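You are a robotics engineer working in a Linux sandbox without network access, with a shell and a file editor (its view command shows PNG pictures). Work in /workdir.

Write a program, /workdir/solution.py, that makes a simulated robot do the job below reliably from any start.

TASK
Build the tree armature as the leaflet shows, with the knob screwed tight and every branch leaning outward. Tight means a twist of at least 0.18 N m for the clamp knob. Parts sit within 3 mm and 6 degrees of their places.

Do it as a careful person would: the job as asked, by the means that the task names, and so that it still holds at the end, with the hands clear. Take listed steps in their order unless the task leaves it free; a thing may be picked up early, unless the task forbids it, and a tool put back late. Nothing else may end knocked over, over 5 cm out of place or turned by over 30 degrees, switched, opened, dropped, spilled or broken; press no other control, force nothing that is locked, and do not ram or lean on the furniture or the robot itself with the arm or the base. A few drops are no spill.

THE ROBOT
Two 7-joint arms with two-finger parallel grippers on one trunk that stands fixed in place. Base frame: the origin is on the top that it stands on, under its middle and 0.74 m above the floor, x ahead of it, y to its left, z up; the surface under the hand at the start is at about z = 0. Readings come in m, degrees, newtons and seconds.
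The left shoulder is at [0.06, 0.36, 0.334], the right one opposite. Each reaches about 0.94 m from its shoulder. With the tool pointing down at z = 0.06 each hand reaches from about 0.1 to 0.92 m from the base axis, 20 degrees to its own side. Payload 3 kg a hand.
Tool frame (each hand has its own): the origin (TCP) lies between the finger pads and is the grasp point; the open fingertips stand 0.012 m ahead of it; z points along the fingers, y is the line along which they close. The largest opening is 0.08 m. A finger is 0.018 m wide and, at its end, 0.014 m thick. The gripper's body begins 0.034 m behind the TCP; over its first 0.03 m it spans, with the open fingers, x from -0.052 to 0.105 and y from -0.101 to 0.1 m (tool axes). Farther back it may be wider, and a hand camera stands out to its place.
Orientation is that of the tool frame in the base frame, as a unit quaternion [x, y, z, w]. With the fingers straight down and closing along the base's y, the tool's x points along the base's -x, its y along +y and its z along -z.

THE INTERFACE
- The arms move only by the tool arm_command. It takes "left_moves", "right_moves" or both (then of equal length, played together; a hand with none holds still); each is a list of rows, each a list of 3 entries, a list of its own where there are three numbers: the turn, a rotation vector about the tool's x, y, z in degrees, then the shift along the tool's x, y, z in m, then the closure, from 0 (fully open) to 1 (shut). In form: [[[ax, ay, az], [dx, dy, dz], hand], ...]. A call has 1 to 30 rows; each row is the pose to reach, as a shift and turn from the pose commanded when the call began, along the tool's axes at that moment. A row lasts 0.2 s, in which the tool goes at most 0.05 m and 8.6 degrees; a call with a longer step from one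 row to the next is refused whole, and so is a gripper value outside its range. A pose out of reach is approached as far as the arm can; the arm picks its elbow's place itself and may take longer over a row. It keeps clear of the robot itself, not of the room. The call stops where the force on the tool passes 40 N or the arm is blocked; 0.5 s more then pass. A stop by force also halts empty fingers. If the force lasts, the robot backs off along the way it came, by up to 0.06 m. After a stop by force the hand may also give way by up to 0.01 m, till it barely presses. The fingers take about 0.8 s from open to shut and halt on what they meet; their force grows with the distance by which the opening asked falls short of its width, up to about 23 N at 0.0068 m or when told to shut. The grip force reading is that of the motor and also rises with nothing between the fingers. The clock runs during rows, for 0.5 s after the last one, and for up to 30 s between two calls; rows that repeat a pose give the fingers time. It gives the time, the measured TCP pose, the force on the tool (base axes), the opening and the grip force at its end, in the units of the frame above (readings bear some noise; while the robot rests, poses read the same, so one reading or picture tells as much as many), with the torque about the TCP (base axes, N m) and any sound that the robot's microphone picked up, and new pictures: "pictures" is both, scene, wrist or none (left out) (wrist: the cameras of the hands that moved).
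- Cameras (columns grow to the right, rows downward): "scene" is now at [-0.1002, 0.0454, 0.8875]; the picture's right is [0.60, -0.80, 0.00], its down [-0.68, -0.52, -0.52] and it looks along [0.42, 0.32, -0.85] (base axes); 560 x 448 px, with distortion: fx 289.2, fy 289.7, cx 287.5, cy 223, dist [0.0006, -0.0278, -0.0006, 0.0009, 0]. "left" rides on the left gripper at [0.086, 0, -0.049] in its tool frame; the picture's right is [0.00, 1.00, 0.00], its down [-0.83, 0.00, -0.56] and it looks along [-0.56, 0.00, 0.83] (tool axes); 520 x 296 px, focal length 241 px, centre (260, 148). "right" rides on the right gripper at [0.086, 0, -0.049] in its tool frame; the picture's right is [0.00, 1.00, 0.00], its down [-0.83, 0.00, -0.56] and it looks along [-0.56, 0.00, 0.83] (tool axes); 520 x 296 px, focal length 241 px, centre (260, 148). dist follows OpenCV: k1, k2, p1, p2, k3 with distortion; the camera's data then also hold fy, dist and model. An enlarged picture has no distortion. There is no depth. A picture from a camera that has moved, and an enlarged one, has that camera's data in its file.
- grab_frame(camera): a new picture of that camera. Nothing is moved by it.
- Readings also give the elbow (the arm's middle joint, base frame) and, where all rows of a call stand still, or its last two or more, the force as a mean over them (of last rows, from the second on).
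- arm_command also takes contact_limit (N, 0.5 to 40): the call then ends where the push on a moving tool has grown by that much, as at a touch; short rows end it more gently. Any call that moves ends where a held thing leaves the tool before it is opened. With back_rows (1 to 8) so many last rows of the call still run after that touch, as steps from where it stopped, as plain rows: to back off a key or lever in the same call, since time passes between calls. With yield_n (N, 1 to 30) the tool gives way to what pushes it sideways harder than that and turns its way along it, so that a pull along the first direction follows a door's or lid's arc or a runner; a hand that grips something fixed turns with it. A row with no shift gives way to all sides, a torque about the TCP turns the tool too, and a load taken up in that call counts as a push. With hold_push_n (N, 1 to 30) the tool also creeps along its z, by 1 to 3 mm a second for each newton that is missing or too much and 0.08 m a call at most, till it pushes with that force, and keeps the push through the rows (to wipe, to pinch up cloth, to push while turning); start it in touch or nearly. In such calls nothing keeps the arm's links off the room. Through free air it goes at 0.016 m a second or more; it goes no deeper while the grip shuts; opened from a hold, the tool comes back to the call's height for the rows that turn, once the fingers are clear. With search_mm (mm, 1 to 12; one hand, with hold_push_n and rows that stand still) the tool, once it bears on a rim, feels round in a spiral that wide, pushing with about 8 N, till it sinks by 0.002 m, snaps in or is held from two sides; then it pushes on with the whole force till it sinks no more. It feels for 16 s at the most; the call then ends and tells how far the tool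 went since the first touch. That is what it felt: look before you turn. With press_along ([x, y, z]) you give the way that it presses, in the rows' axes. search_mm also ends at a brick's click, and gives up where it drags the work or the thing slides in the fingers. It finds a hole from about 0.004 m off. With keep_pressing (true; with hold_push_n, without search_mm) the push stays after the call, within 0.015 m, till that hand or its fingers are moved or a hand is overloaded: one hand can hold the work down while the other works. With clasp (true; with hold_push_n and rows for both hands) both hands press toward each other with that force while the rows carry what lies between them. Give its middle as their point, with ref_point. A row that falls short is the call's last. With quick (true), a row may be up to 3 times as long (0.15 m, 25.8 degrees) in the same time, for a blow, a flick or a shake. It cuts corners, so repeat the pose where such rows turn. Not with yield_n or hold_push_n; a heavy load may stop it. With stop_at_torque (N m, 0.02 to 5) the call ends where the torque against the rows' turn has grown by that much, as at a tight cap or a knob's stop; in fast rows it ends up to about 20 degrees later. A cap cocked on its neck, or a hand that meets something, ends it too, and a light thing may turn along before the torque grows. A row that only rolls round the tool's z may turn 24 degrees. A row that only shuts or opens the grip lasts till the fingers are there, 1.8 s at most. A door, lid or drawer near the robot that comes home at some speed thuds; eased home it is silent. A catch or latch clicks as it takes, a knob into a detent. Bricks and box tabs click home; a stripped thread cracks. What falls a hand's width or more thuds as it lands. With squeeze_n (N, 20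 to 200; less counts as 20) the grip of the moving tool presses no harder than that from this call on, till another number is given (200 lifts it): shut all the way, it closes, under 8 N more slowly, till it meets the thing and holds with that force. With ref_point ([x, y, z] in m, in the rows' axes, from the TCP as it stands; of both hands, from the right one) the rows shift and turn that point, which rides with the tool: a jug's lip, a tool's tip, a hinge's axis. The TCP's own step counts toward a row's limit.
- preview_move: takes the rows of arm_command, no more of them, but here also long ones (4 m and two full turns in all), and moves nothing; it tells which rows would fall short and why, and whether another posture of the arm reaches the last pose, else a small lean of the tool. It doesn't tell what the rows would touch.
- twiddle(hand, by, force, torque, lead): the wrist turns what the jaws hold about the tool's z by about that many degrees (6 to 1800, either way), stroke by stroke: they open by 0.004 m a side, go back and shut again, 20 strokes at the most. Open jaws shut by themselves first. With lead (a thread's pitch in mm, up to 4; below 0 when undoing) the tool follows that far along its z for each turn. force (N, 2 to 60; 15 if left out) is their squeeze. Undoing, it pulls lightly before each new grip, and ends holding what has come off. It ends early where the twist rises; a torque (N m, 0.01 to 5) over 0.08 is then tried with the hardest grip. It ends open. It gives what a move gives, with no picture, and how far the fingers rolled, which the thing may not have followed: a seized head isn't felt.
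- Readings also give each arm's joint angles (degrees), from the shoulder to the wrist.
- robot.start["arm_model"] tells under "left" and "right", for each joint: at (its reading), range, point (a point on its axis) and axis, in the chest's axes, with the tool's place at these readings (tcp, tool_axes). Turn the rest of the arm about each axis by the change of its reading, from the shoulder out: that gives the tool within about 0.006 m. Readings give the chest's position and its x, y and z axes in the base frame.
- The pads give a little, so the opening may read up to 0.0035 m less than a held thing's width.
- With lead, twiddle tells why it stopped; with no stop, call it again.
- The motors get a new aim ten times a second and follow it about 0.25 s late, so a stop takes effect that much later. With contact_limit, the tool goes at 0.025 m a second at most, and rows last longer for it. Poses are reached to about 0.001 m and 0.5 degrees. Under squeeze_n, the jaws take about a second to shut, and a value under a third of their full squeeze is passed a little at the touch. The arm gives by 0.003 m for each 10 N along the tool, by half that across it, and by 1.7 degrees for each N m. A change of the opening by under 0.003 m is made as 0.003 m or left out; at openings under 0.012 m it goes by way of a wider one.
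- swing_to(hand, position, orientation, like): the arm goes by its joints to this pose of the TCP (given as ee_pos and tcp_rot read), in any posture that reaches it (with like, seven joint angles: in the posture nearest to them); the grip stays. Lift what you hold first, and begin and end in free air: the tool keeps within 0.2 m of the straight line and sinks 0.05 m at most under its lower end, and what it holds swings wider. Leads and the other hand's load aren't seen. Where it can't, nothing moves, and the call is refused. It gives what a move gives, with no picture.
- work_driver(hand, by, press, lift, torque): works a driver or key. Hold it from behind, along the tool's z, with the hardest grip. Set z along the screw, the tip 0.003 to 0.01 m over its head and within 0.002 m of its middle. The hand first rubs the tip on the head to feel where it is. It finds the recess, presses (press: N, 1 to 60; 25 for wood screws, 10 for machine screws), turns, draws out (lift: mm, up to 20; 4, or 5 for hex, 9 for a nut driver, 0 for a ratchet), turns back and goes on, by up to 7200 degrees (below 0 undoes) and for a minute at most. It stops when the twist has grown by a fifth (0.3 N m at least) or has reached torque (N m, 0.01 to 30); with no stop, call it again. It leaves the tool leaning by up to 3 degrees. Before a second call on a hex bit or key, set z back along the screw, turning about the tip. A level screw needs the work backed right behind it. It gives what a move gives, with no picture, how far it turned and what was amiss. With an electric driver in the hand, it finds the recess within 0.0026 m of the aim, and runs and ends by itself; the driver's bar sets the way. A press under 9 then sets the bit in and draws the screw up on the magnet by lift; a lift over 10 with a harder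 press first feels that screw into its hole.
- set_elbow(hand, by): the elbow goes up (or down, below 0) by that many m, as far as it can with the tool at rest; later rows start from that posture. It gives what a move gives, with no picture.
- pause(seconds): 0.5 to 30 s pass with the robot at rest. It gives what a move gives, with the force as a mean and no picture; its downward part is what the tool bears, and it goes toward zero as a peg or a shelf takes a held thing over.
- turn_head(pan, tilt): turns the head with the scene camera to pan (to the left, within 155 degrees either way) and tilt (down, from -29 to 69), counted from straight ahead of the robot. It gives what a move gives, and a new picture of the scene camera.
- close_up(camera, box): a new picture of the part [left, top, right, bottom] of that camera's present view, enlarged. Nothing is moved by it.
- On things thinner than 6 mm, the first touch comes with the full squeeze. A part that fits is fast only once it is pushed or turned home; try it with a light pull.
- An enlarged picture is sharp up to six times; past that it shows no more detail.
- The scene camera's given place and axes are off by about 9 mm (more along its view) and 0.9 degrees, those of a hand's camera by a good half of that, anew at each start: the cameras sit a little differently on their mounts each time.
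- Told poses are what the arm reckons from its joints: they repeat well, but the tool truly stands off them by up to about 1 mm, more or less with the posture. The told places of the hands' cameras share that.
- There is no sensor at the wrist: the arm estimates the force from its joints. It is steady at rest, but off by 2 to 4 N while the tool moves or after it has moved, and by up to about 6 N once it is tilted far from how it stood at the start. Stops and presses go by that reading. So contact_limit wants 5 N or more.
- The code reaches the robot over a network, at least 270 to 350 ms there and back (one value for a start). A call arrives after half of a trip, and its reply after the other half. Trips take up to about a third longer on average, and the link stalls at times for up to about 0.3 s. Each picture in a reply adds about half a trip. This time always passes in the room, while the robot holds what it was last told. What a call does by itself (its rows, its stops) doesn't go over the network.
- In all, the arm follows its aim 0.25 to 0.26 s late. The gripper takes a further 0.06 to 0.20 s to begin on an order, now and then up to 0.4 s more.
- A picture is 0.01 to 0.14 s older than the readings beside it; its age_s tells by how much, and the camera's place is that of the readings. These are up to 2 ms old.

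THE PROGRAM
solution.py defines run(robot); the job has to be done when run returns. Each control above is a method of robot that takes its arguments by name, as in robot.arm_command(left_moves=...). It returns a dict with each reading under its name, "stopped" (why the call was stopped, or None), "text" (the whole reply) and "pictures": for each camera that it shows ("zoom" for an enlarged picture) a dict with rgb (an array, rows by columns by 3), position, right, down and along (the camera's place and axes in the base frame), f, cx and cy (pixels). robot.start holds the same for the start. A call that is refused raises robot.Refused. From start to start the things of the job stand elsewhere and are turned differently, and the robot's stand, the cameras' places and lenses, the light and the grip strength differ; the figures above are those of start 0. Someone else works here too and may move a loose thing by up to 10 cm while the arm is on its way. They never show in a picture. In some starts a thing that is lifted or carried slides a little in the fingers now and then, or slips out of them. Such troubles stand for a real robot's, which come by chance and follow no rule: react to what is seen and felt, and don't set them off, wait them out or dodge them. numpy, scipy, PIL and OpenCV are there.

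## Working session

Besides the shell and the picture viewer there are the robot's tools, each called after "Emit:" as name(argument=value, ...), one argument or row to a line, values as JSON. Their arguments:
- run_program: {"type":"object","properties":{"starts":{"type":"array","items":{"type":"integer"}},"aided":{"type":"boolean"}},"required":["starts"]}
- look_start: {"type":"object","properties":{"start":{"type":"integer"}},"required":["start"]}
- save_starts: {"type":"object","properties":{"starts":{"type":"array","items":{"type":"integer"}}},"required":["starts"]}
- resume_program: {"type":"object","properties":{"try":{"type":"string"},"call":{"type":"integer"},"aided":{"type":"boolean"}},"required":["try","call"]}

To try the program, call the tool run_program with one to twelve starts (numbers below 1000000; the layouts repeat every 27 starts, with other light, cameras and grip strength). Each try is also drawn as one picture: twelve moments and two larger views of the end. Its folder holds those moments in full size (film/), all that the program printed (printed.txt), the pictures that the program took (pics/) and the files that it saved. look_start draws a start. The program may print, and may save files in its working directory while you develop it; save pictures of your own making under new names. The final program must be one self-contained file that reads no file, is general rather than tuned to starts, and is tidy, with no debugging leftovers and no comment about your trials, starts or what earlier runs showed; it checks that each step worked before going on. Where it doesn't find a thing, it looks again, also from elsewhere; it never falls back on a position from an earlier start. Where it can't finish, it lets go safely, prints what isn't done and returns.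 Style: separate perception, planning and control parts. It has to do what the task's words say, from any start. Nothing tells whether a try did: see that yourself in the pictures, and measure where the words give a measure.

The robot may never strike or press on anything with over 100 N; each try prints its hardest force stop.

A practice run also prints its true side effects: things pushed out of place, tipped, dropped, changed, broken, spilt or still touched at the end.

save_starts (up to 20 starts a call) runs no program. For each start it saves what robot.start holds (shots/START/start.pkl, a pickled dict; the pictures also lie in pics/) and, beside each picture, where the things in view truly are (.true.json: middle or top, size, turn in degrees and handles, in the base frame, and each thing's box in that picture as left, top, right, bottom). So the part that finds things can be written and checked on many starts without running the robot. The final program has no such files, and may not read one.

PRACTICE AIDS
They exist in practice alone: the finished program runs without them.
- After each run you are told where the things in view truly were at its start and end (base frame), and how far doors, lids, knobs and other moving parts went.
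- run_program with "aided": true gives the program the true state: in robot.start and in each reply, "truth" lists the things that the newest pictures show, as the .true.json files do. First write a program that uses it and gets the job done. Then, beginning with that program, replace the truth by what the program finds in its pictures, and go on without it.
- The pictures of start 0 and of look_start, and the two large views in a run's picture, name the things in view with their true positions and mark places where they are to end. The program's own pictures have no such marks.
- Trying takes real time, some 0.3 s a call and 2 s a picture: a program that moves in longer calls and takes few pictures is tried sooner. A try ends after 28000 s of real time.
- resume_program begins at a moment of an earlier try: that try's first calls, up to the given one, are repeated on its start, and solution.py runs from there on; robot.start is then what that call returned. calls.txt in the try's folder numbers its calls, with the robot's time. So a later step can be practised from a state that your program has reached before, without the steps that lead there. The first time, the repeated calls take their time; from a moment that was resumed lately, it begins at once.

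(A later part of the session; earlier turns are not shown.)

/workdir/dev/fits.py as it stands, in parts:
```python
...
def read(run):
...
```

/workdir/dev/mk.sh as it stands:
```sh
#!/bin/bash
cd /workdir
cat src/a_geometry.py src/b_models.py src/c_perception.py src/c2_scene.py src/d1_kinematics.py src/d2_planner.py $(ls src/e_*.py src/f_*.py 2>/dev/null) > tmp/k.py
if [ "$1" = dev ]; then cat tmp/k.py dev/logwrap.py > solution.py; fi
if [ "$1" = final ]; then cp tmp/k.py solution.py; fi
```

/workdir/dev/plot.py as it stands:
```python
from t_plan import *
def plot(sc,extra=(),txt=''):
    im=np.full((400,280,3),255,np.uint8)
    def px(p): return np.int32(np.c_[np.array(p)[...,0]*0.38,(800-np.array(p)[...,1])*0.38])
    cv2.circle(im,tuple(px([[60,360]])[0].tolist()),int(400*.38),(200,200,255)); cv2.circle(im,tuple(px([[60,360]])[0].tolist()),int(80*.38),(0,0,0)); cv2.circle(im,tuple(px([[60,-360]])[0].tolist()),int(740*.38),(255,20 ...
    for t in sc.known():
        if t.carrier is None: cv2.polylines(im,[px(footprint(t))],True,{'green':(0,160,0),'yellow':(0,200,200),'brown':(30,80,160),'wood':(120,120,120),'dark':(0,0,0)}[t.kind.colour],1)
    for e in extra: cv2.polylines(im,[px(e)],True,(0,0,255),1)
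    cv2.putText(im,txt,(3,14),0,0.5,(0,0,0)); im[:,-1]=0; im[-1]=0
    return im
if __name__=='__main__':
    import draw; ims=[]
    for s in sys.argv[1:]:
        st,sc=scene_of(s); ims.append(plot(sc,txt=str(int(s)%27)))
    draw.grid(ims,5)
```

```bash
cd /workdir; dev/mk.sh; cp -r src tmp/src_023pre; cd dev; (timeout 550 python t_mock.py 27 28 29 31 32 > /tmp/m1.txt 2>&1 &) ; timeout 550 python t_mock.py 33 34 36 38 39 > /tmp/m2.txt 2>&1; sleep 20; cat /tmp/m1.txt /tmp/m2.txt
```

```text
0 [371.9 128.8]  fou:l15/0.1>0.1 boa:l30/0.0 pos:l15/0.1>0.1 lar:r15/1.0>0.2 med:r30/1.0>0.3 sma:r15/1.8>0.2 fou:l0/0.3>0.1 spa:l42/0.3>0.4 two:r0/1.6>0.0 kno:l15/0.1>0.0 kno:l0/0.0 lon:l18b/2.3>0.1 lon:l3b/2.8>1.7 lon:l18b/2.1>0.1 lon:l3b/0.0>1.4 sho:l3b/2.0>1.2 sho:l18b/0.6>0.1 63s swivel 21
1 [410.8 255. ]  boa:r0/0.4 pos:l0/0.0>0.1 lar:l30/0.4>0.6 med:r30/0.6>0.7 sma:r0/0.1>0.1 fou:r0/0.0>0.1 spa:l42/0.4>0.2 two:l0/0.1>0.0 kno:l52/5.8>0.0 kno:r0/0.0 lon:l3b/3.3>0.0 lon:l18b/2.0>0.2 lon:l3b/2.8>0.0 lon:l12b/0.6>1.1 sho:l3b/2.0>0.3 sho:l18b/0.0>0.1 50s swivel 21
2 [414.3 186.9]  fou:r0/0.1>0.2 boa:r0/0.5 pos:l0/0.1>0.0 lar:r30/1.5>0.3 med:l0/0.2>0.1 sma:r15/0.1>0.2 fou:l0/0.2>0.2 spa:l30/1.0>0.3 two:r0/0.0>0.0 kno:l52/0.4>0.0 kno:l0/0.0 lon:l3b/3.4>0.0 lon:l3b/2.9>1.0 lon:l18b/2.0>0.3 lon:l3b/0.1>1.5 sho:l3b/3.1>0.8 sho:l18b/0.1>0.1 65s swivel 29
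4 [373.4 125. ]  fou:l15/0.3>0.2 boa:r0/0.0 pos:l15/0.0>0.1 lar:r30/0.2>0.1 med:r15/0.9>0.2 sma:r15/4.0>0.2 fou:l15/0.2>0.3 spa:l15/0.3>0.3 two:r0/0.2>0.0 kno:l52/0.6>0.0 kno:l0/0.0 lon:l18b/2.1>0.1 lon:l12b/1.1>2.7 lon:l18b/2.0>0.1 lon:l3b/0.0>0.7 sho:l3b/2.0>2.4 sho:l3b/0.2>1.4 71s swivel 20
5 [403.9 253. ]  sma:r0/0.1>0.2 fou:l15/0.1>0.1 boa:l15/0.6 pos:l0/0.2>0.2 lar:r0/0.1>0.1 med:l15/0.2>0.2 sma:l0/0.0>0.3 fou:l0/0.3>0.3 spa:l30/2.2>0.2 two:r0/0.3>0.0 kno:l15/0.2>0.0 kno:l0/0.0 lon:l18b/2.1>0.1 lon:l12b/1.0>2.5 lon:l18b/2.2>0.1 lon:l12b/0.4>1.2 sho:l3b/1.9>1.0 sho:l18b/0.2>0.1 63s swivel 35
6 [395.2 157. ]  fou:r0/0.0>0.0 boa:r0/0.1 pos:l15/0.1>0.2 lar:r30/0.5>0.2 med:l0/0.4>0.1 sma:r15/0.2>0.2 fou:r0/0.0>0.1 spa:l30/0.4>0.8 two:l0/0.2>0.0 kno:l15/0.4>0.0 kno:l0/0.0 lon:l18b/2.0>0.2 lon:l18b/2.1>0.4 lon:l3b/2.6>0.0 lon:l3b/0.0>2.3 sho:l3b/2.0>0.2 sho:l18b/0.1>0.1 63s swivel 29
7 [402.5 193.4]  fou:r0/0.0>0.4 boa:r0/0.4 pos:l0/0.1>0.0 lar:l30/0.2>0.4 med:r0/0.2>0.1 sma:r15/0.2>0.1 fou:l0/0.2>0.1 spa:l42/0.1>0.3 two:l0/0.0>0.0 kno:l30/1.0>0.2 kno:l0/0.0 lon:l18b/2.6>0.2 lon:l12b/1.2>2.0 lon:l3b/2.7>0.0 lon:l3b/0.1>2.1 sho:l3b/2.1>0.9 sho:l18b/0.1>0.1 63s swivel 44
9 [422.8 253.7]  boa:r0/0.1 pos:l0/0.3>0.0 lar:l30/0.2>0.5 med:r30/0.7>0.6 sma:r0/0.3>0.1 fou:r0/0.1>0.1 spa:l30/0.5>0.6 two:r0/0.1>0.0 kno:l52/1.3>0.0 kno:r0/0.0 lon:l18b/2.7>0.2 lon:l18b/2.0>0.4 lon:l3b/2.6>0.0 lon:l12b/0.6>0.7 sho:l3b/2.0>0.2 sho:l18b/0.8>0.1 60s swivel 29
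11 [373.6 144.3]  fou:l15/0.0>0.1 boa:r0/0.1 pos:l15/0.1>0.1 lar:r30/0.6>0.1 med:r15/0.1>0.1 sma:r15/0.2>0.2 fou:l15/0.1>0.3 spa:l42/0.6>0.7 two:l0/0.3>0.0 kno:l30/0.2>0.2 kno:l0/0.0 lon:l18b/2.0>0.1 lon:l12b/1.1>3.1 lon:l18b/2.0>0.3 lon:l3b/0.7>1.5 sho:l3b/2.0>1.6 sho:l18b/0.2>0.1 90s swivel 43
12 [350.6 111.1]  sma:l30/0.3>0.1 fou:l15/0.1>0.1 boa:l30/0.1 pos:l15/0.0>0.1 lar:r15/0.5>0.2 med:r30/1.0>0.1 sma:l0/0.4>0.1 fou:l15/0.1>0.3 spa:l30/0.8>0.3 two:r0/0.9>0.2 kno:l15/0.1>0.0 kno:l0/0.0 lon:l18b/2.7>0.3 lon:l3b/2.6>1.4 lon:l18b/2.0>0.3 lon:l3b/0.2>2.2 sho:l3b/1.9>0.7 sho:l18b/0.1>0.1 89s swivel 34
```

```bash
cd /workdir; cat src/c_perception.py
```

```text
# ---------------------------------------------------------------- perception

ON_TABLE = np.array([1, 1, 0, 0, 0, 1.0])
STANDING_SLACK = np.array([3, 3, 1, 0.1, 0.1, 3])
FALLEN_SLACK = np.array([8, 8, 12, 16, 16, 10.0])
SEATED_SLACK = np.array([0.7, 0.7, 0.8, 1.5, 1.5, 2.5])
POST_SLACK = np.array([0.4, 0.4, 0.4, 1.2, 1.2, 1.2])
HELD_SLACK = np.array([0.5, 0.8, 3, 0.7, 0.8, 2])
PLAY = 2 * SEATED_SLACK
SURE = 0.55
EDGE_NORMALS = circle(2, 16)[:8].astype(np.float32)
MAP_CELL = 3
MAP_X, MAP_Y = np.meshgrid(np.arange(0, 750, MAP_CELL), np.arange(-300, 870, MAP_CELL))


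def edge_maps(image):
    """Edge strength from 0 to 1, in one map for each of eight directions of the normal."""
    dx, dy = (cv2.Sobel(image, cv2.CV_32F, i, 1 - i, scale=1 / 8) for i in (1, 0))
    xx, xy, yy = (cv2.GaussianBlur(p.sum(2), (0, 0), 1) for p in (dx * dx, dx * dy, dy * dy))
    angles = np.arange(8, dtype=np.float32)[:, None, None] * np.pi / 4
    across = np.sqrt(np.maximum((xx - yy) * np.cos(angles) + 2 * xy * np.sin(angles), 0))
    return across / (across + 0.04 + 0.3 * np.sqrt(xx + yy))


def shifted(picture, offset):
    return cv2.warpAffine(picture, np.c_[np.eye(2), offset], picture.shape[1::-1])


def thin_edge_maps(image, grain):
    """Like edge_maps, but only one pixel wide, and with faint edges counting almost in full."""
    gradient = np.stack([cv2.Sobel(image, cv2.CV_32F, i, 1 - i, scale=1 / 8) for i in (1, 0)], -1)
    maps = []
    for normal in EDGE_NORMALS:
        along = normal[::-1] * np.float32((-1, 1))
        slope = sum(shifted(gradient @ normal, step * along) for step in (-1.5, 0, 1.5)) / 3
        slope = np.linalg.norm(slope, axis=2)
        height = np.maximum(slope - grain - 0.7 * np.linalg.norm(gradient @ along, axis=2), 0)
        crest = slope >= np.maximum(shifted(slope, normal), shifted(slope, -normal))
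        maps.append(crest * height / (height + 0.03))
    return np.array(maps, np.float32)


def edge_channel(normals):
    return np.round(np.arctan2(normals[..., 1], normals[..., 0]) / np.pi * 8).astype(int) % 8


class Camera:
    """A hand's camera: its pose on the tool, its lens, and the table's colour as it sees it."""

    def __init__(self, picture, tool):
        axes = Rotation.from_matrix(np.c_[picture['right'], picture['down'], picture['along']]).as_matrix()
        self.mount = inverse(tool) @ frame(1000 * np.array(picture['position']), axes)
        self.f, self.centre = picture['f'], np.array([picture['cx'], picture['cy']])
        self.size = np.array(picture['rgb'].shape[1::-1])
        self.white = None

    def box(self, tool, points):
        """The part of the picture to enlarge so that it shows the points, or all of it."""
        middle, half = self.size / 2, self.size / 2
        if points is not None:
            local = apply(inverse(tool @ self.mount), points)
            pixels = np.clip(local[:, :2] / np.maximum(local[:, 2:], 1) * self.f + self.centre, 0, self.size)
            half = half * np.clip(((np.ptp(pixels, axis=0) + 30) / self.size).max(), 0.3, 1)
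            middle = np.clip((pixels.min(0) + pixels.max(0)) / 2, half, self.size - half)
        return [int(round(value)) for value in (*(middle - half), *(middle + half))]


class View:
    """One picture, with the pose of the tool that carried the camera."""

    def __init__(self, picture, camera, tool, opening):
        self.camera, self.tool = camera, tool
        self.f, self.centre = picture['f'], np.array([picture['cx'], picture['cy']]) - 0.5
        self.image = cv2.GaussianBlur(np.log(picture['rgb'].astype(np.float32) + 10), (0, 0), 0.8)
        self.size = np.array(self.image.shape[1::-1])
        self.fingers = Thing('fingers', Kind(make_fingers(opening)), None, tool)
        self.grain = np.median(np.linalg.norm(np.diff(self.image, axis=1), axis=2))
        self.edges = edge_maps(self.image)

    @property
    def pose(self):
        return self.tool @ self.camera.mount

    def thin_edges(self):
        return thin_edge_maps(self.image, self.grain)

    def project(self, points):
        local = apply(inverse(self.pose), points)
        return local[..., :2] / np.maximum(local[..., 2:], 1) * self.f + self.centre

    def covers(self, pixels, border=3):
        return ((pixels > border) & (pixels < self.size - 1 - border)).all(-1)

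    def scale(self, point):
        """Pixels per mm at a point."""
        return self.f / max(apply(inverse(self.pose), point)[2], 30)

    def colour(self, name):
        """Where the picture shows a colour, judged against the table."""
        red, green, blue = np.moveaxis(self.image - self.camera.white, 2, 0)
        warm, yellow = red - green, green - blue
        if name == 'dark':
            around = cv2.morphologyEx(green, cv2.MORPH_CLOSE, np.ones((51, 51)))
            return (green < around - 0.5) & (green < -0.55) & (np.abs(warm) < 0.12) & (yellow < 0.1)
        return {'green': warm < -0.15,
                'grey': (np.abs(warm) < 0.1) & (np.abs(yellow) < 0.12),
                'yellow': (yellow > 0.42) & (warm > 0),
                'brown': (warm > 0.13) & (yellow > 0.13) & (yellow < 2.2 * warm),
                'wood': (warm > 0.02) & (yellow > 0.09) & (yellow > 1.55 * warm) & (yellow < 0.5)}[name]

    def clear(self, things=(), height=0):
        """Where neither the fingers nor these things hide what lies at a height."""
        mask = np.ones(self.size[::-1], np.uint8)
        for thing in [self.fingers, *things]:
            for solid in thing.shape.solids:
                corners = apply(thing.pose, solid)
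                if corners[:, 2].max() > height - 3:
                    pixels = self.project(np.maximum(corners, (-np.inf, -np.inf, height)))
                    hull = cv2.convexHull(np.clip(pixels, -3000, 3000).round().astype(np.int32))
                    cv2.fillConvexPoly(mask, hull, 0)
                    cv2.polylines(mask, [hull], True, 0, 24 if thing is self.fingers else 3)
        return mask

    def sample(self, picture, points):
        """A picture's values at a grid of points in the room."""
        return cv2.remap(picture.astype(np.float32), self.project(points).astype(np.float32), None, cv2.INTER_LINEAR)

    def weight(self, points, things):
        """How well the view shows a level grid of points: the steeper the better."""
        steep = unit(self.pose[:3, 3] - points)[..., 2] ** 3
        return steep * self.sample(self.clear(things, points[0, 0, 2]), points)


def table_colour(views):
    return np.median(np.vstack([view.image[view.clear() > 0] for view in views]), axis=0)


def visible_samples(view, shape, pose, others):
    """The shape's edge samples that the view shows: their points and directions."""
    eye = view.pose[:3, 3]
    points, directions, _, _, probes = np.moveaxis(shape.samples, 1, 0)
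    seen = shape.shown_to(apply(inverse(pose), eye)) & view.covers(view.project(apply(pose, points)))
    sight = apply(pose, shape.middle) - eye
    for thing in [view.fingers, *others]:
        nearest = eye + sight * np.clip((thing.middle - eye) @ sight / (sight @ sight), 0, 1)
        if np.linalg.norm(thing.middle - nearest) < thing.shape.radius + shape.radius:
            back = inverse(thing.pose)
            seen[seen] = ~thing.shape.hides(apply(back @ pose, probes[seen]), apply(back, eye))
    return points[seen], directions[seen]


def linearise(view, pose, samples, pivot):
    """Pixels and edge normals of samples, and how the pixels move with a nudge of the pivot."""
    points, directions = apply(pose, samples[0]), samples[1] @ pose[:3, :3].T
    pixels = view.project(points)
    normals = unit(view.project(points + 0.1 * directions) - pixels)[:, ::-1] * (1, -1)
    axes, arms = pivot[:3, :3].T, points - pivot[:3, 3]
    moves = [*axes, *(np.radians(np.cross(axis, arms)) for axis in axes)]
    return pixels, normals, np.stack([(view.project(points + 0.01 * m) - pixels) / 0.01 for m in moves], -1)


def nearest_edges(view, pixels, normals, spread, length):
    """Offset (pixels) and strength of the likeliest edge of that length along each normal."""
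    offsets = np.arange(-np.ceil(2.5 * spread) - 2, np.ceil(2.5 * spread) + 2.1, 0.5)
    profile = 0
    for side in np.linspace(-length / 2, length / 2, 5):
        at = (pixels + side * normals[:, ::-1] * (1, -1))[:, None] + offsets[:, None] * normals[:, None]
        profile = profile + cv2.remap(view.image, at.astype(np.float32), None, cv2.INTER_CUBIC,
                                      borderMode=cv2.BORDER_REPLICATE) / 5
    slope, offsets = np.linalg.norm(profile[:, 2:] - profile[:, :-2], axis=2), offsets[2:-2]
    before, here, after = slope[:, :-2], slope[:, 1:-1], slope[:, 2:]
    height = np.maximum(here - view.grain, 0)
    strength = ((here >= before) & (here > after)) * height / (height + 0.04)
    best = np.arange(len(pixels)), (strength * np.exp(-0.5 * (offsets / spread) ** 2)).argmax(1)
    fine = 0.25 * (before - after)[best] / np.minimum((before - 2 * here + after)[best], -1e-9)
    return offsets[best[1]] + np.clip(fine, -0.3, 0.3), strength[best]


def edge_equations(view, pose, samples, pivot, spread):
    """Weighted linear equations for the nudge that lays the samples on the picture's edges."""
    pixels, normals, motion = linearise(view, pose, samples, pivot)
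    scale = view.scale(apply(pose, samples[0].mean(0)))
    spread *= max(1, 0.25 * scale)
    offsets, strength = nearest_edges(view, pixels, normals, spread, max(4, 1.8 * scale))
    weight = strength / (1 + (offsets / spread) ** 2) / np.hypot(spread, 0.2 * scale)
    support = np.clip(4 * strength - 0.4, 0, 1) * (np.abs(offsets) < 0.8 + 0.15 * scale)
    return np.einsum('ni,nij->nj', normals, motion) * weight[:, None], offsets * weight, support


def coarse_search(view, pose, samples, pivot, slack):
    """The nudge, within the slack, that lays the most samples on edges of their direction."""
    every = 1 + len(samples[0]) // 160
    pixels, normals, motion = linearise(view, pose, (samples[0][::every], samples[1][::every]), pivot)
    _, sizes, ways = np.linalg.svd((motion * slack).reshape(-1, 6) / np.sqrt(len(pixels)), full_matrices=False)
    cell = max(1.5, np.prod(5 * np.maximum(sizes[:3], 1)) ** (1 / 3) / 19)
    ticks = [np.arange(-int(2.5 * s / cell), int(2.5 * s / cell) + 1) * cell / max(s, 1e-6) for s in sizes[:3]]
    grid = np.stack(np.meshgrid(*ticks), -1).reshape(-1, 3)
    grid = grid[(grid ** 2).sum(1) < 7.5]
    steps = grid @ ways[:3] * slack
    moved = (pixels + (steps @ motion.reshape(-1, 6).T).reshape(len(steps), -1, 2)).round().astype(int)
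    moved = np.clip(moved, 0, view.size - 1)
    maps = view.edges
    if cell > 2:
        maps = np.array([cv2.GaussianBlur(m, (0, 0), 0.4 * cell) for m in maps])
    scores = maps[edge_channel(normals), moved[..., 1], moved[..., 0]].mean(1) * (1 - 0.015 * (grid ** 2).sum(1))
    return steps[scores.argmax()], cell


class Match:
    """A fitted pose, the share of its edge samples that the picture bears out, and their number."""

    def __init__(self, pose, support=0.0, count=0):
        self.pose, self.support, self.count = pose, support, count


def fit(views, shape, guess, slack, others=(), pivot=None):
    """Fits a shape to pictures. The slack is the guess's likely error in the pivot's axes."""
    pivot = frame(guess[:3, 3]) if pivot is None else pivot
    slack = np.maximum(slack, 1e-3)
    local, total = inverse(pivot) @ guess, np.zeros(6)
    for spread in (None, 2.0, 1.5, 1.2, 1.0, 1.0):
        moved = pivot @ nudge(total)
        if spread in (None, 2.0, 1.2):
            shown = {view: visible_samples(view, shape, moved @ local, others) for view in views}
            shown = {view: samples for view, samples in shown.items() if len(samples[0]) >= 12}
            if not shown:
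                return Match(guess)
        if spread is None:
            best = max(shown, key=lambda view: len(shown[view][0]))
            total, cell = coarse_search(best, guess, shown[best], pivot, slack)
            continue
        equations = [edge_equations(view, moved @ local, samples, frame(moved[:3, 3], pivot[:3, :3]),
                                    max(spread, 0.6 * cell)) for view, samples in shown.items()]
        rows, offsets, support = map(np.concatenate, zip(*equations))
        cell /= 2
        total = total + np.linalg.solve(rows.T @ rows + np.diag(slack ** -2), rows.T @ offsets - total / slack ** 2)
    return Match(pivot @ nudge(total) @ local, support.mean(), len(offsets))


def edge_scores(view, maps, shape, poses):
    """For each of many poses of a shape, the mean of the edge maps along its edges that face the camera."""
    chosen = np.random.default_rng(0).permutation(np.flatnonzero(np.isinf(shape.ranges)))[:120]
    points, directions, *normals, _ = np.moveaxis(shape.samples[chosen], 1, 0)
    local = inverse(view.pose) @ poses
    turns = local[:, :3, :3].transpose(0, 2, 1)
    points, directions = points @ turns + local[:, None, :3, 3], directions @ turns
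    one, other = (np.einsum('psi,psi->ps', points, normal @ turns) < 0 for normal in normals)
    shown = np.where(shape.smooth[chosen], one != other, one | other)
    rays = points[..., :2] / np.maximum(points[..., 2:], 1)
    pixels = np.clip((rays * view.f + view.centre).round(), 0, view.size - 1).astype(int)
    channels = (edge_channel(directions[..., :2] - rays * directions[..., 2:]) + 4) % 8
    return (maps[channels, pixels[..., 1], pixels[..., 0]] * shown).sum(1) / (shown.sum(1) + 1)


def explore(views, shape, guess, others):
    """Searches all round a rough guess for the pose, however it leans, that lies best on the views' edges."""
    random, middle = np.random.default_rng(0), apply(guess, shape.middle)
    masks = [view.clear(others, apply(guess, shape.corners)[:, 2].max() + 10) for view in views]
    steps = np.zeros((1, 6))
    for blur, reaches in ((2.5, (1, 0.6)), (1.8, (0.45, 0.3)), (1.2, (0.2, 0.14)), (0.7, (0.1, 0.06))):
        maps = []
        for view, mask in zip(views, masks):
            spread = max(0.7, blur * view.scale(middle))
            blurred = np.sqrt([spread * cv2.GaussianBlur(m, (0, 0), spread) for m in view.thin_edges])
            maps.append(np.where(mask, blurred, blurred.mean()))
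        for reach in reaches:
            parent, one, other = steps[random.integers(len(steps), size=(3, 600))]
            children = parent + 0.4 * (one - other) + reach * FALLEN_SLACK * random.normal(size=parent.shape)
            steps = np.vstack([steps, children])
            poses = frame(middle) @ nudge(steps) @ frame(-middle) @ guess
            scores = sum(edge_scores(view, edges, shape, poses) for view, edges in zip(views, maps))
            steps = steps[np.argsort(-scores)[:40]]
    return poses[scores.argmax()]


def free_fits(views, kind, guess, others):
    """Fits of a part that may lie in any way: near a guess, all round it, and flat on the table."""
    def merit(view):
        return len(visible_samples(view, shape, guess, others)[0]) * view.scale(apply(guess, shape.middle))

    def polish(pose, slack):
        return fit(views, shape, pose, slack, others, frame(apply(pose, shape.middle)))

    shape = kind.shape
    views = sorted(views, key=merit)[-4:]
    matches = [polish(pose, FALLEN_SLACK / 6) for pose in (guess, explore(views, shape, guess, others))]
    flat = kind.settled(matches[-1].pose, 12)
    return matches + ([] if flat is None else [polish(flat, ON_TABLE)])


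def adjust(sightings, things):
    """Refines the cameras' mounts and the poses of things on the table, all together.

    A sighting is a view, a thing and its match in that view.
    """
    cameras = list(dict.fromkeys(view.camera for view, _, _ in sightings))
    unknowns = cameras + list(dict.fromkeys(thing for _, thing, _ in sightings))
    slack = np.concatenate([(5, 5, 5, 0.6, 0.6, 0.6) if u in cameras else 20 * ON_TABLE + 0.01 for u in unknowns])
    total = np.zeros(len(slack))
    seen = [inverse(view.pose) @ match.pose for view, _, match in sightings]
    samples = [visible_samples(view, thing.shape, match.pose, [t for t in things if t is not thing])
               for view, thing, match in sightings]
    for spread in (None, None, 2.0, 1.5, 1.2, 1.0, 1.0):
        normal, right = np.diag(slack ** -2), -total / slack ** 2
        for (view, thing, _), local, points in zip(sightings, seen, samples):
            if spread is None:
                pixels, normals, motion = linearise(view, thing.pose, points, thing.pose)
                offsets = ((view.project(apply(view.pose @ local, points[0])) - pixels) * normals).sum(1) / 3
                rows = np.einsum('ni,nij->nj', normals, motion) / 3
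            else:
                rows, offsets, _ = edge_equations(view, thing.pose, points, thing.pose, spread)
            between = inverse(thing.pose) @ view.pose
            carry = np.array([difference(np.eye(4), between @ nudge(-0.01 * e) @ inverse(between))
                              for e in np.eye(6)]).T / 0.01
            rows = np.hstack([rows @ carry, rows])
            at = np.concatenate([6 * unknowns.index(u) + np.arange(6) for u in (view.camera, thing)])
            normal[np.ix_(at, at)] += rows.T @ rows
            right[at] += rows.T @ offsets
        step = np.linalg.solve(normal, right)
        total += step
        for unknown, change in zip(unknowns, step.reshape(-1, 6)):
            if unknown in cameras:
                unknown.mount = unknown.mount @ nudge(change)
            else:
                unknown.pose = unknown.pose @ nudge(change)


def top_view(views, colour, height, others):
    """A map of the table: which share of the views show the colour at that height."""
    points = np.dstack([MAP_X, MAP_Y, np.full(MAP_X.shape, height)])
    weights = np.array([view.weight(points, others) for view in views])
    return (weights * [view.sample(view.colour(colour), points) for view in views]).sum(0) / (weights.sum(0) + 0.02)


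def peaks(found, count, least, apart):
    """The best of rows (score, x, y, yaw) that lie apart, as scores and poses."""
    poses = []
    while len(poses) < count and len(found) and found[:, 0].max() > least:
        score, x, y, yaw = found[found[:, 0].argmax()]
        poses.append((score, shift(x, y) @ turn(Z, yaw)))
        found = found[np.hypot(found[:, 1] - x, found[:, 2] - y) > apart]
    return poses


def spot(views, kind, others, count):
    """The likeliest poses of a kind of thing on the table, by its coloured pattern."""
    points = np.vstack([kind.inside, kind.outside])
    weights = np.r_[[1 / len(kind.inside)] * len(kind.inside), [-1 / len(kind.outside)] * len(kind.outside)]
    heights, layer = np.unique(points[:, 2].round(), return_inverse=True)
    maps = np.array([top_view(views, kind.colour, height, others) for height in heights])
    size = np.linalg.norm(points[:, :2], axis=1).max()
    stride = 1 + int(size / 70)
    cells = stride * np.argwhere(maps[layer[0], ::stride, ::stride] > 0.3)
    found = []
    for yaw in np.arange(0, max(kind.symmetry, 1), min(15, 500 / size)):
        offsets = np.round(apply(turn(Z, yaw), points)[:, 1::-1] / MAP_CELL).astype(int)
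        at = np.clip((cells - offsets[0])[:, None] + offsets, 0, np.array(MAP_X.shape) - 1)
        scores = maps[layer, at[..., 0], at[..., 1]] @ weights
        found.append(np.c_[scores, (cells - offsets[0])[:, ::-1] * MAP_CELL + (MAP_X[0, 0], MAP_Y[0, 0]),
                           np.full(len(cells), yaw)])
    return peaks(np.vstack(found), count, 0.25, 0.7 * size)


def outline_maps(views, height, others):
    """Maps of the edges on the table at a height, twice as fine as the colour maps."""
    xs, ys = (cv2.resize(grid.astype(np.float32), None, fx=2, fy=2) for grid in (MAP_X, MAP_Y))
    points = np.dstack([xs, ys, np.full(xs.shape, height)])
    weights = [cv2.erode(view.weight(points, others), np.ones((3, 3))) for view in views]
    maps = sum(edge_maps(view.sample(view.image, points)) * weight for view, weight in zip(views, weights))
    return np.array([cv2.GaussianBlur(m, (0, 0), 0.8) for m in maps / (sum(weights) + 0.05)], np.float32)


def spot_outline(views, shape, rest, near, others):
    """The likeliest poses of a shape that lies in a given way, by its edges from above."""
    rest = shift(*-apply(rest, shape.middle)[:2]) @ rest
    samples = shape.samples[shape.shown_to(apply(inverse(rest), 2000 * Z))]
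    samples = samples[::1 + len(samples) // 80]
    margin = int(2 * shape.radius / MAP_CELL) + 2
    maps = outline_maps(views, np.median(apply(rest, samples[:, 0])[:, 2]), others)
    maps, (rows, columns) = np.pad(maps, [(0, 0), (margin, margin), (margin, margin)]), MAP_X.shape
    yaws, scores = np.arange(0, 360, 5), []
    for yaw in yaws:
        pose = turn(Z, yaw) @ rest
        cells = np.round(2 * apply(pose, samples[:, 0])[:, :2] / MAP_CELL + 0.5).astype(int) + margin
        channels = edge_channel(np.cross(samples[:, 1] @ pose[:3, :3].T, Z))
        scores.append(sum(maps[channel, row::2, column::2][:rows, :columns]
                          for channel, (column, row) in zip(channels, cells)) / len(samples))
    worth = np.max(scores, 0) / (1 + np.hypot(MAP_X - near[0], MAP_Y - near[1]) / 1000)
    found = np.dstack([worth, MAP_X, MAP_Y, yaws[np.argmax(scores, 0)]]).reshape(-1, 4)
    return [(score, pose @ rest) for score, pose in peaks(found, 2, 0.1, 12)]


def bar_maps(view, width, others):
    """Where the picture shows two edges side by side, a width apart on the table: a map for each direction."""
    pixels = np.dstack(np.meshgrid(*map(np.arange, view.size)))
    dip = -((pixels - view.centre) @ view.pose[2, :2] + view.f * view.pose[2, 2])
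    half = width / 2 * np.maximum(dip, 1)[..., None] / (view.pose[2, 3] - 25)
    maps = []
    for normal, edges in zip(EDGE_NORMALS, view.thin_edges):
        edges = cv2.GaussianBlur(cv2.dilate(edges, np.ones((3, 3))), (0, 0), 1)
        sides = [cv2.remap(edges, np.float32(pixels + way * half), None, cv2.INTER_LINEAR) for way in (normal, -normal)]
        maps.append(np.sqrt(sides[0] * sides[1]))
    return np.where(view.clear([thing for thing in others if thing.kind not in (BOARD, HOLDER)], 15), maps, 0.2)


def bar_scores(bars, points, directions=None):
    """How plainly the views' bar maps show a bar through each point, in a given direction or in any."""
    total = 0
    for view, maps in bars.items():
        pixels = view.project(points)
        column, row = np.moveaxis(np.clip(pixels.round(), 0, view.size - 1).astype(int), -1, 0)
        if directions is None:
            total = total + maps.max(0)[row, column]
        else:
            total = total + maps[(edge_channel(view.project(points + directions) - pixels) + 4) % 8, row, column]
    return total


def nearness(points, near):
    return 1 / (1 + np.linalg.norm((points - near)[..., :2], axis=-1) / 600)


def pointing(directions):
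    """Poses whose z axes have these directions."""
    x = unit(np.cross(directions, (0.01, 0.02, 1)))
    return frame(0 * directions, np.stack([x, np.cross(directions, x), directions], -1))


def spot_rod(views, kind, near, others):
    """The likeliest poses of a rod, however it leans: from points on bars, by way of their directions."""
    bars = {view: bar_maps(view, 1.15 * kind.grips[0].width, others) for view in views}
    points = np.mgrid[-200:201:4, -200:201:4, 5:120:4].reshape(3, -1).T + near * (1, 1, 0)
    points = points[np.argsort(-bar_scores(bars, points) * nearness(points, near))[:2500]]
    ways = np.vstack([level(circle(2 * np.sqrt(1 - z * z), int(24 - 18 * z)), z) for z in np.linspace(0, 0.98, 6)])
    lines = points[:, None, None] + ways[:, None] * np.linspace(-14, 14, 5)[:, None]
    scores = bar_scores(bars, lines, ways[:, None]).sum(2)
    chosen = scattered(scores.max(1) * nearness(points, near), points, 60, 7)
    anchors = frame(points[chosen]) @ pointing(ways[scores.argmax(1)[chosen]])
    spine = kind.inside
    tangents = unit(np.gradient(spine, axis=0))
    turns = np.array([turn(X, flip) @ turn(Z, roll) for flip in (0, 180) for roll in range(0, 360, 15)])
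    poses = (anchors[:, None, None] @ turns[:, None] @ inverse(frame(spine) @ pointing(tangents))).reshape(-1, 4, 4)
    turns = poses[:, :3, :3].transpose(0, 2, 1)
    spines = spine @ turns + poses[:, None, :3, 3]
    scores = (bar_scores(bars, spines, tangents @ turns) * nearness(spines, near)).mean(1)
    scores[spines[..., 2].min(1) < -2] = 0
    return list(poses[scattered(scores, spines[:, ::4].reshape(len(poses), -1), 5, 30)])


def scattered(scores, places, count, apart):
    """The indices of the best scores whose places lie apart."""
    chosen, left = [], np.argsort(-scores)
    while len(chosen) < count and len(left):
        chosen.append(left[0])
        left = left[np.linalg.norm(places[left] - places[left[0]], axis=1) > apart]
    return chosen
```

```bash
cd /workdir; sed -i "s/^_RANDOM = .*/_RANDOM = []/" dev/logwrap.py; dev/mk.sh dev; python -c "import ast;ast.parse(open('solution.py').read())"; rm -rf tmp/src_023; mv tmp/src_023pre tmp/src_023; df -h /workdir | tail -1; du -sh runs
```

```text
/dev/vda        252G  6.3G   75G   8% /
4.4G	runs
```

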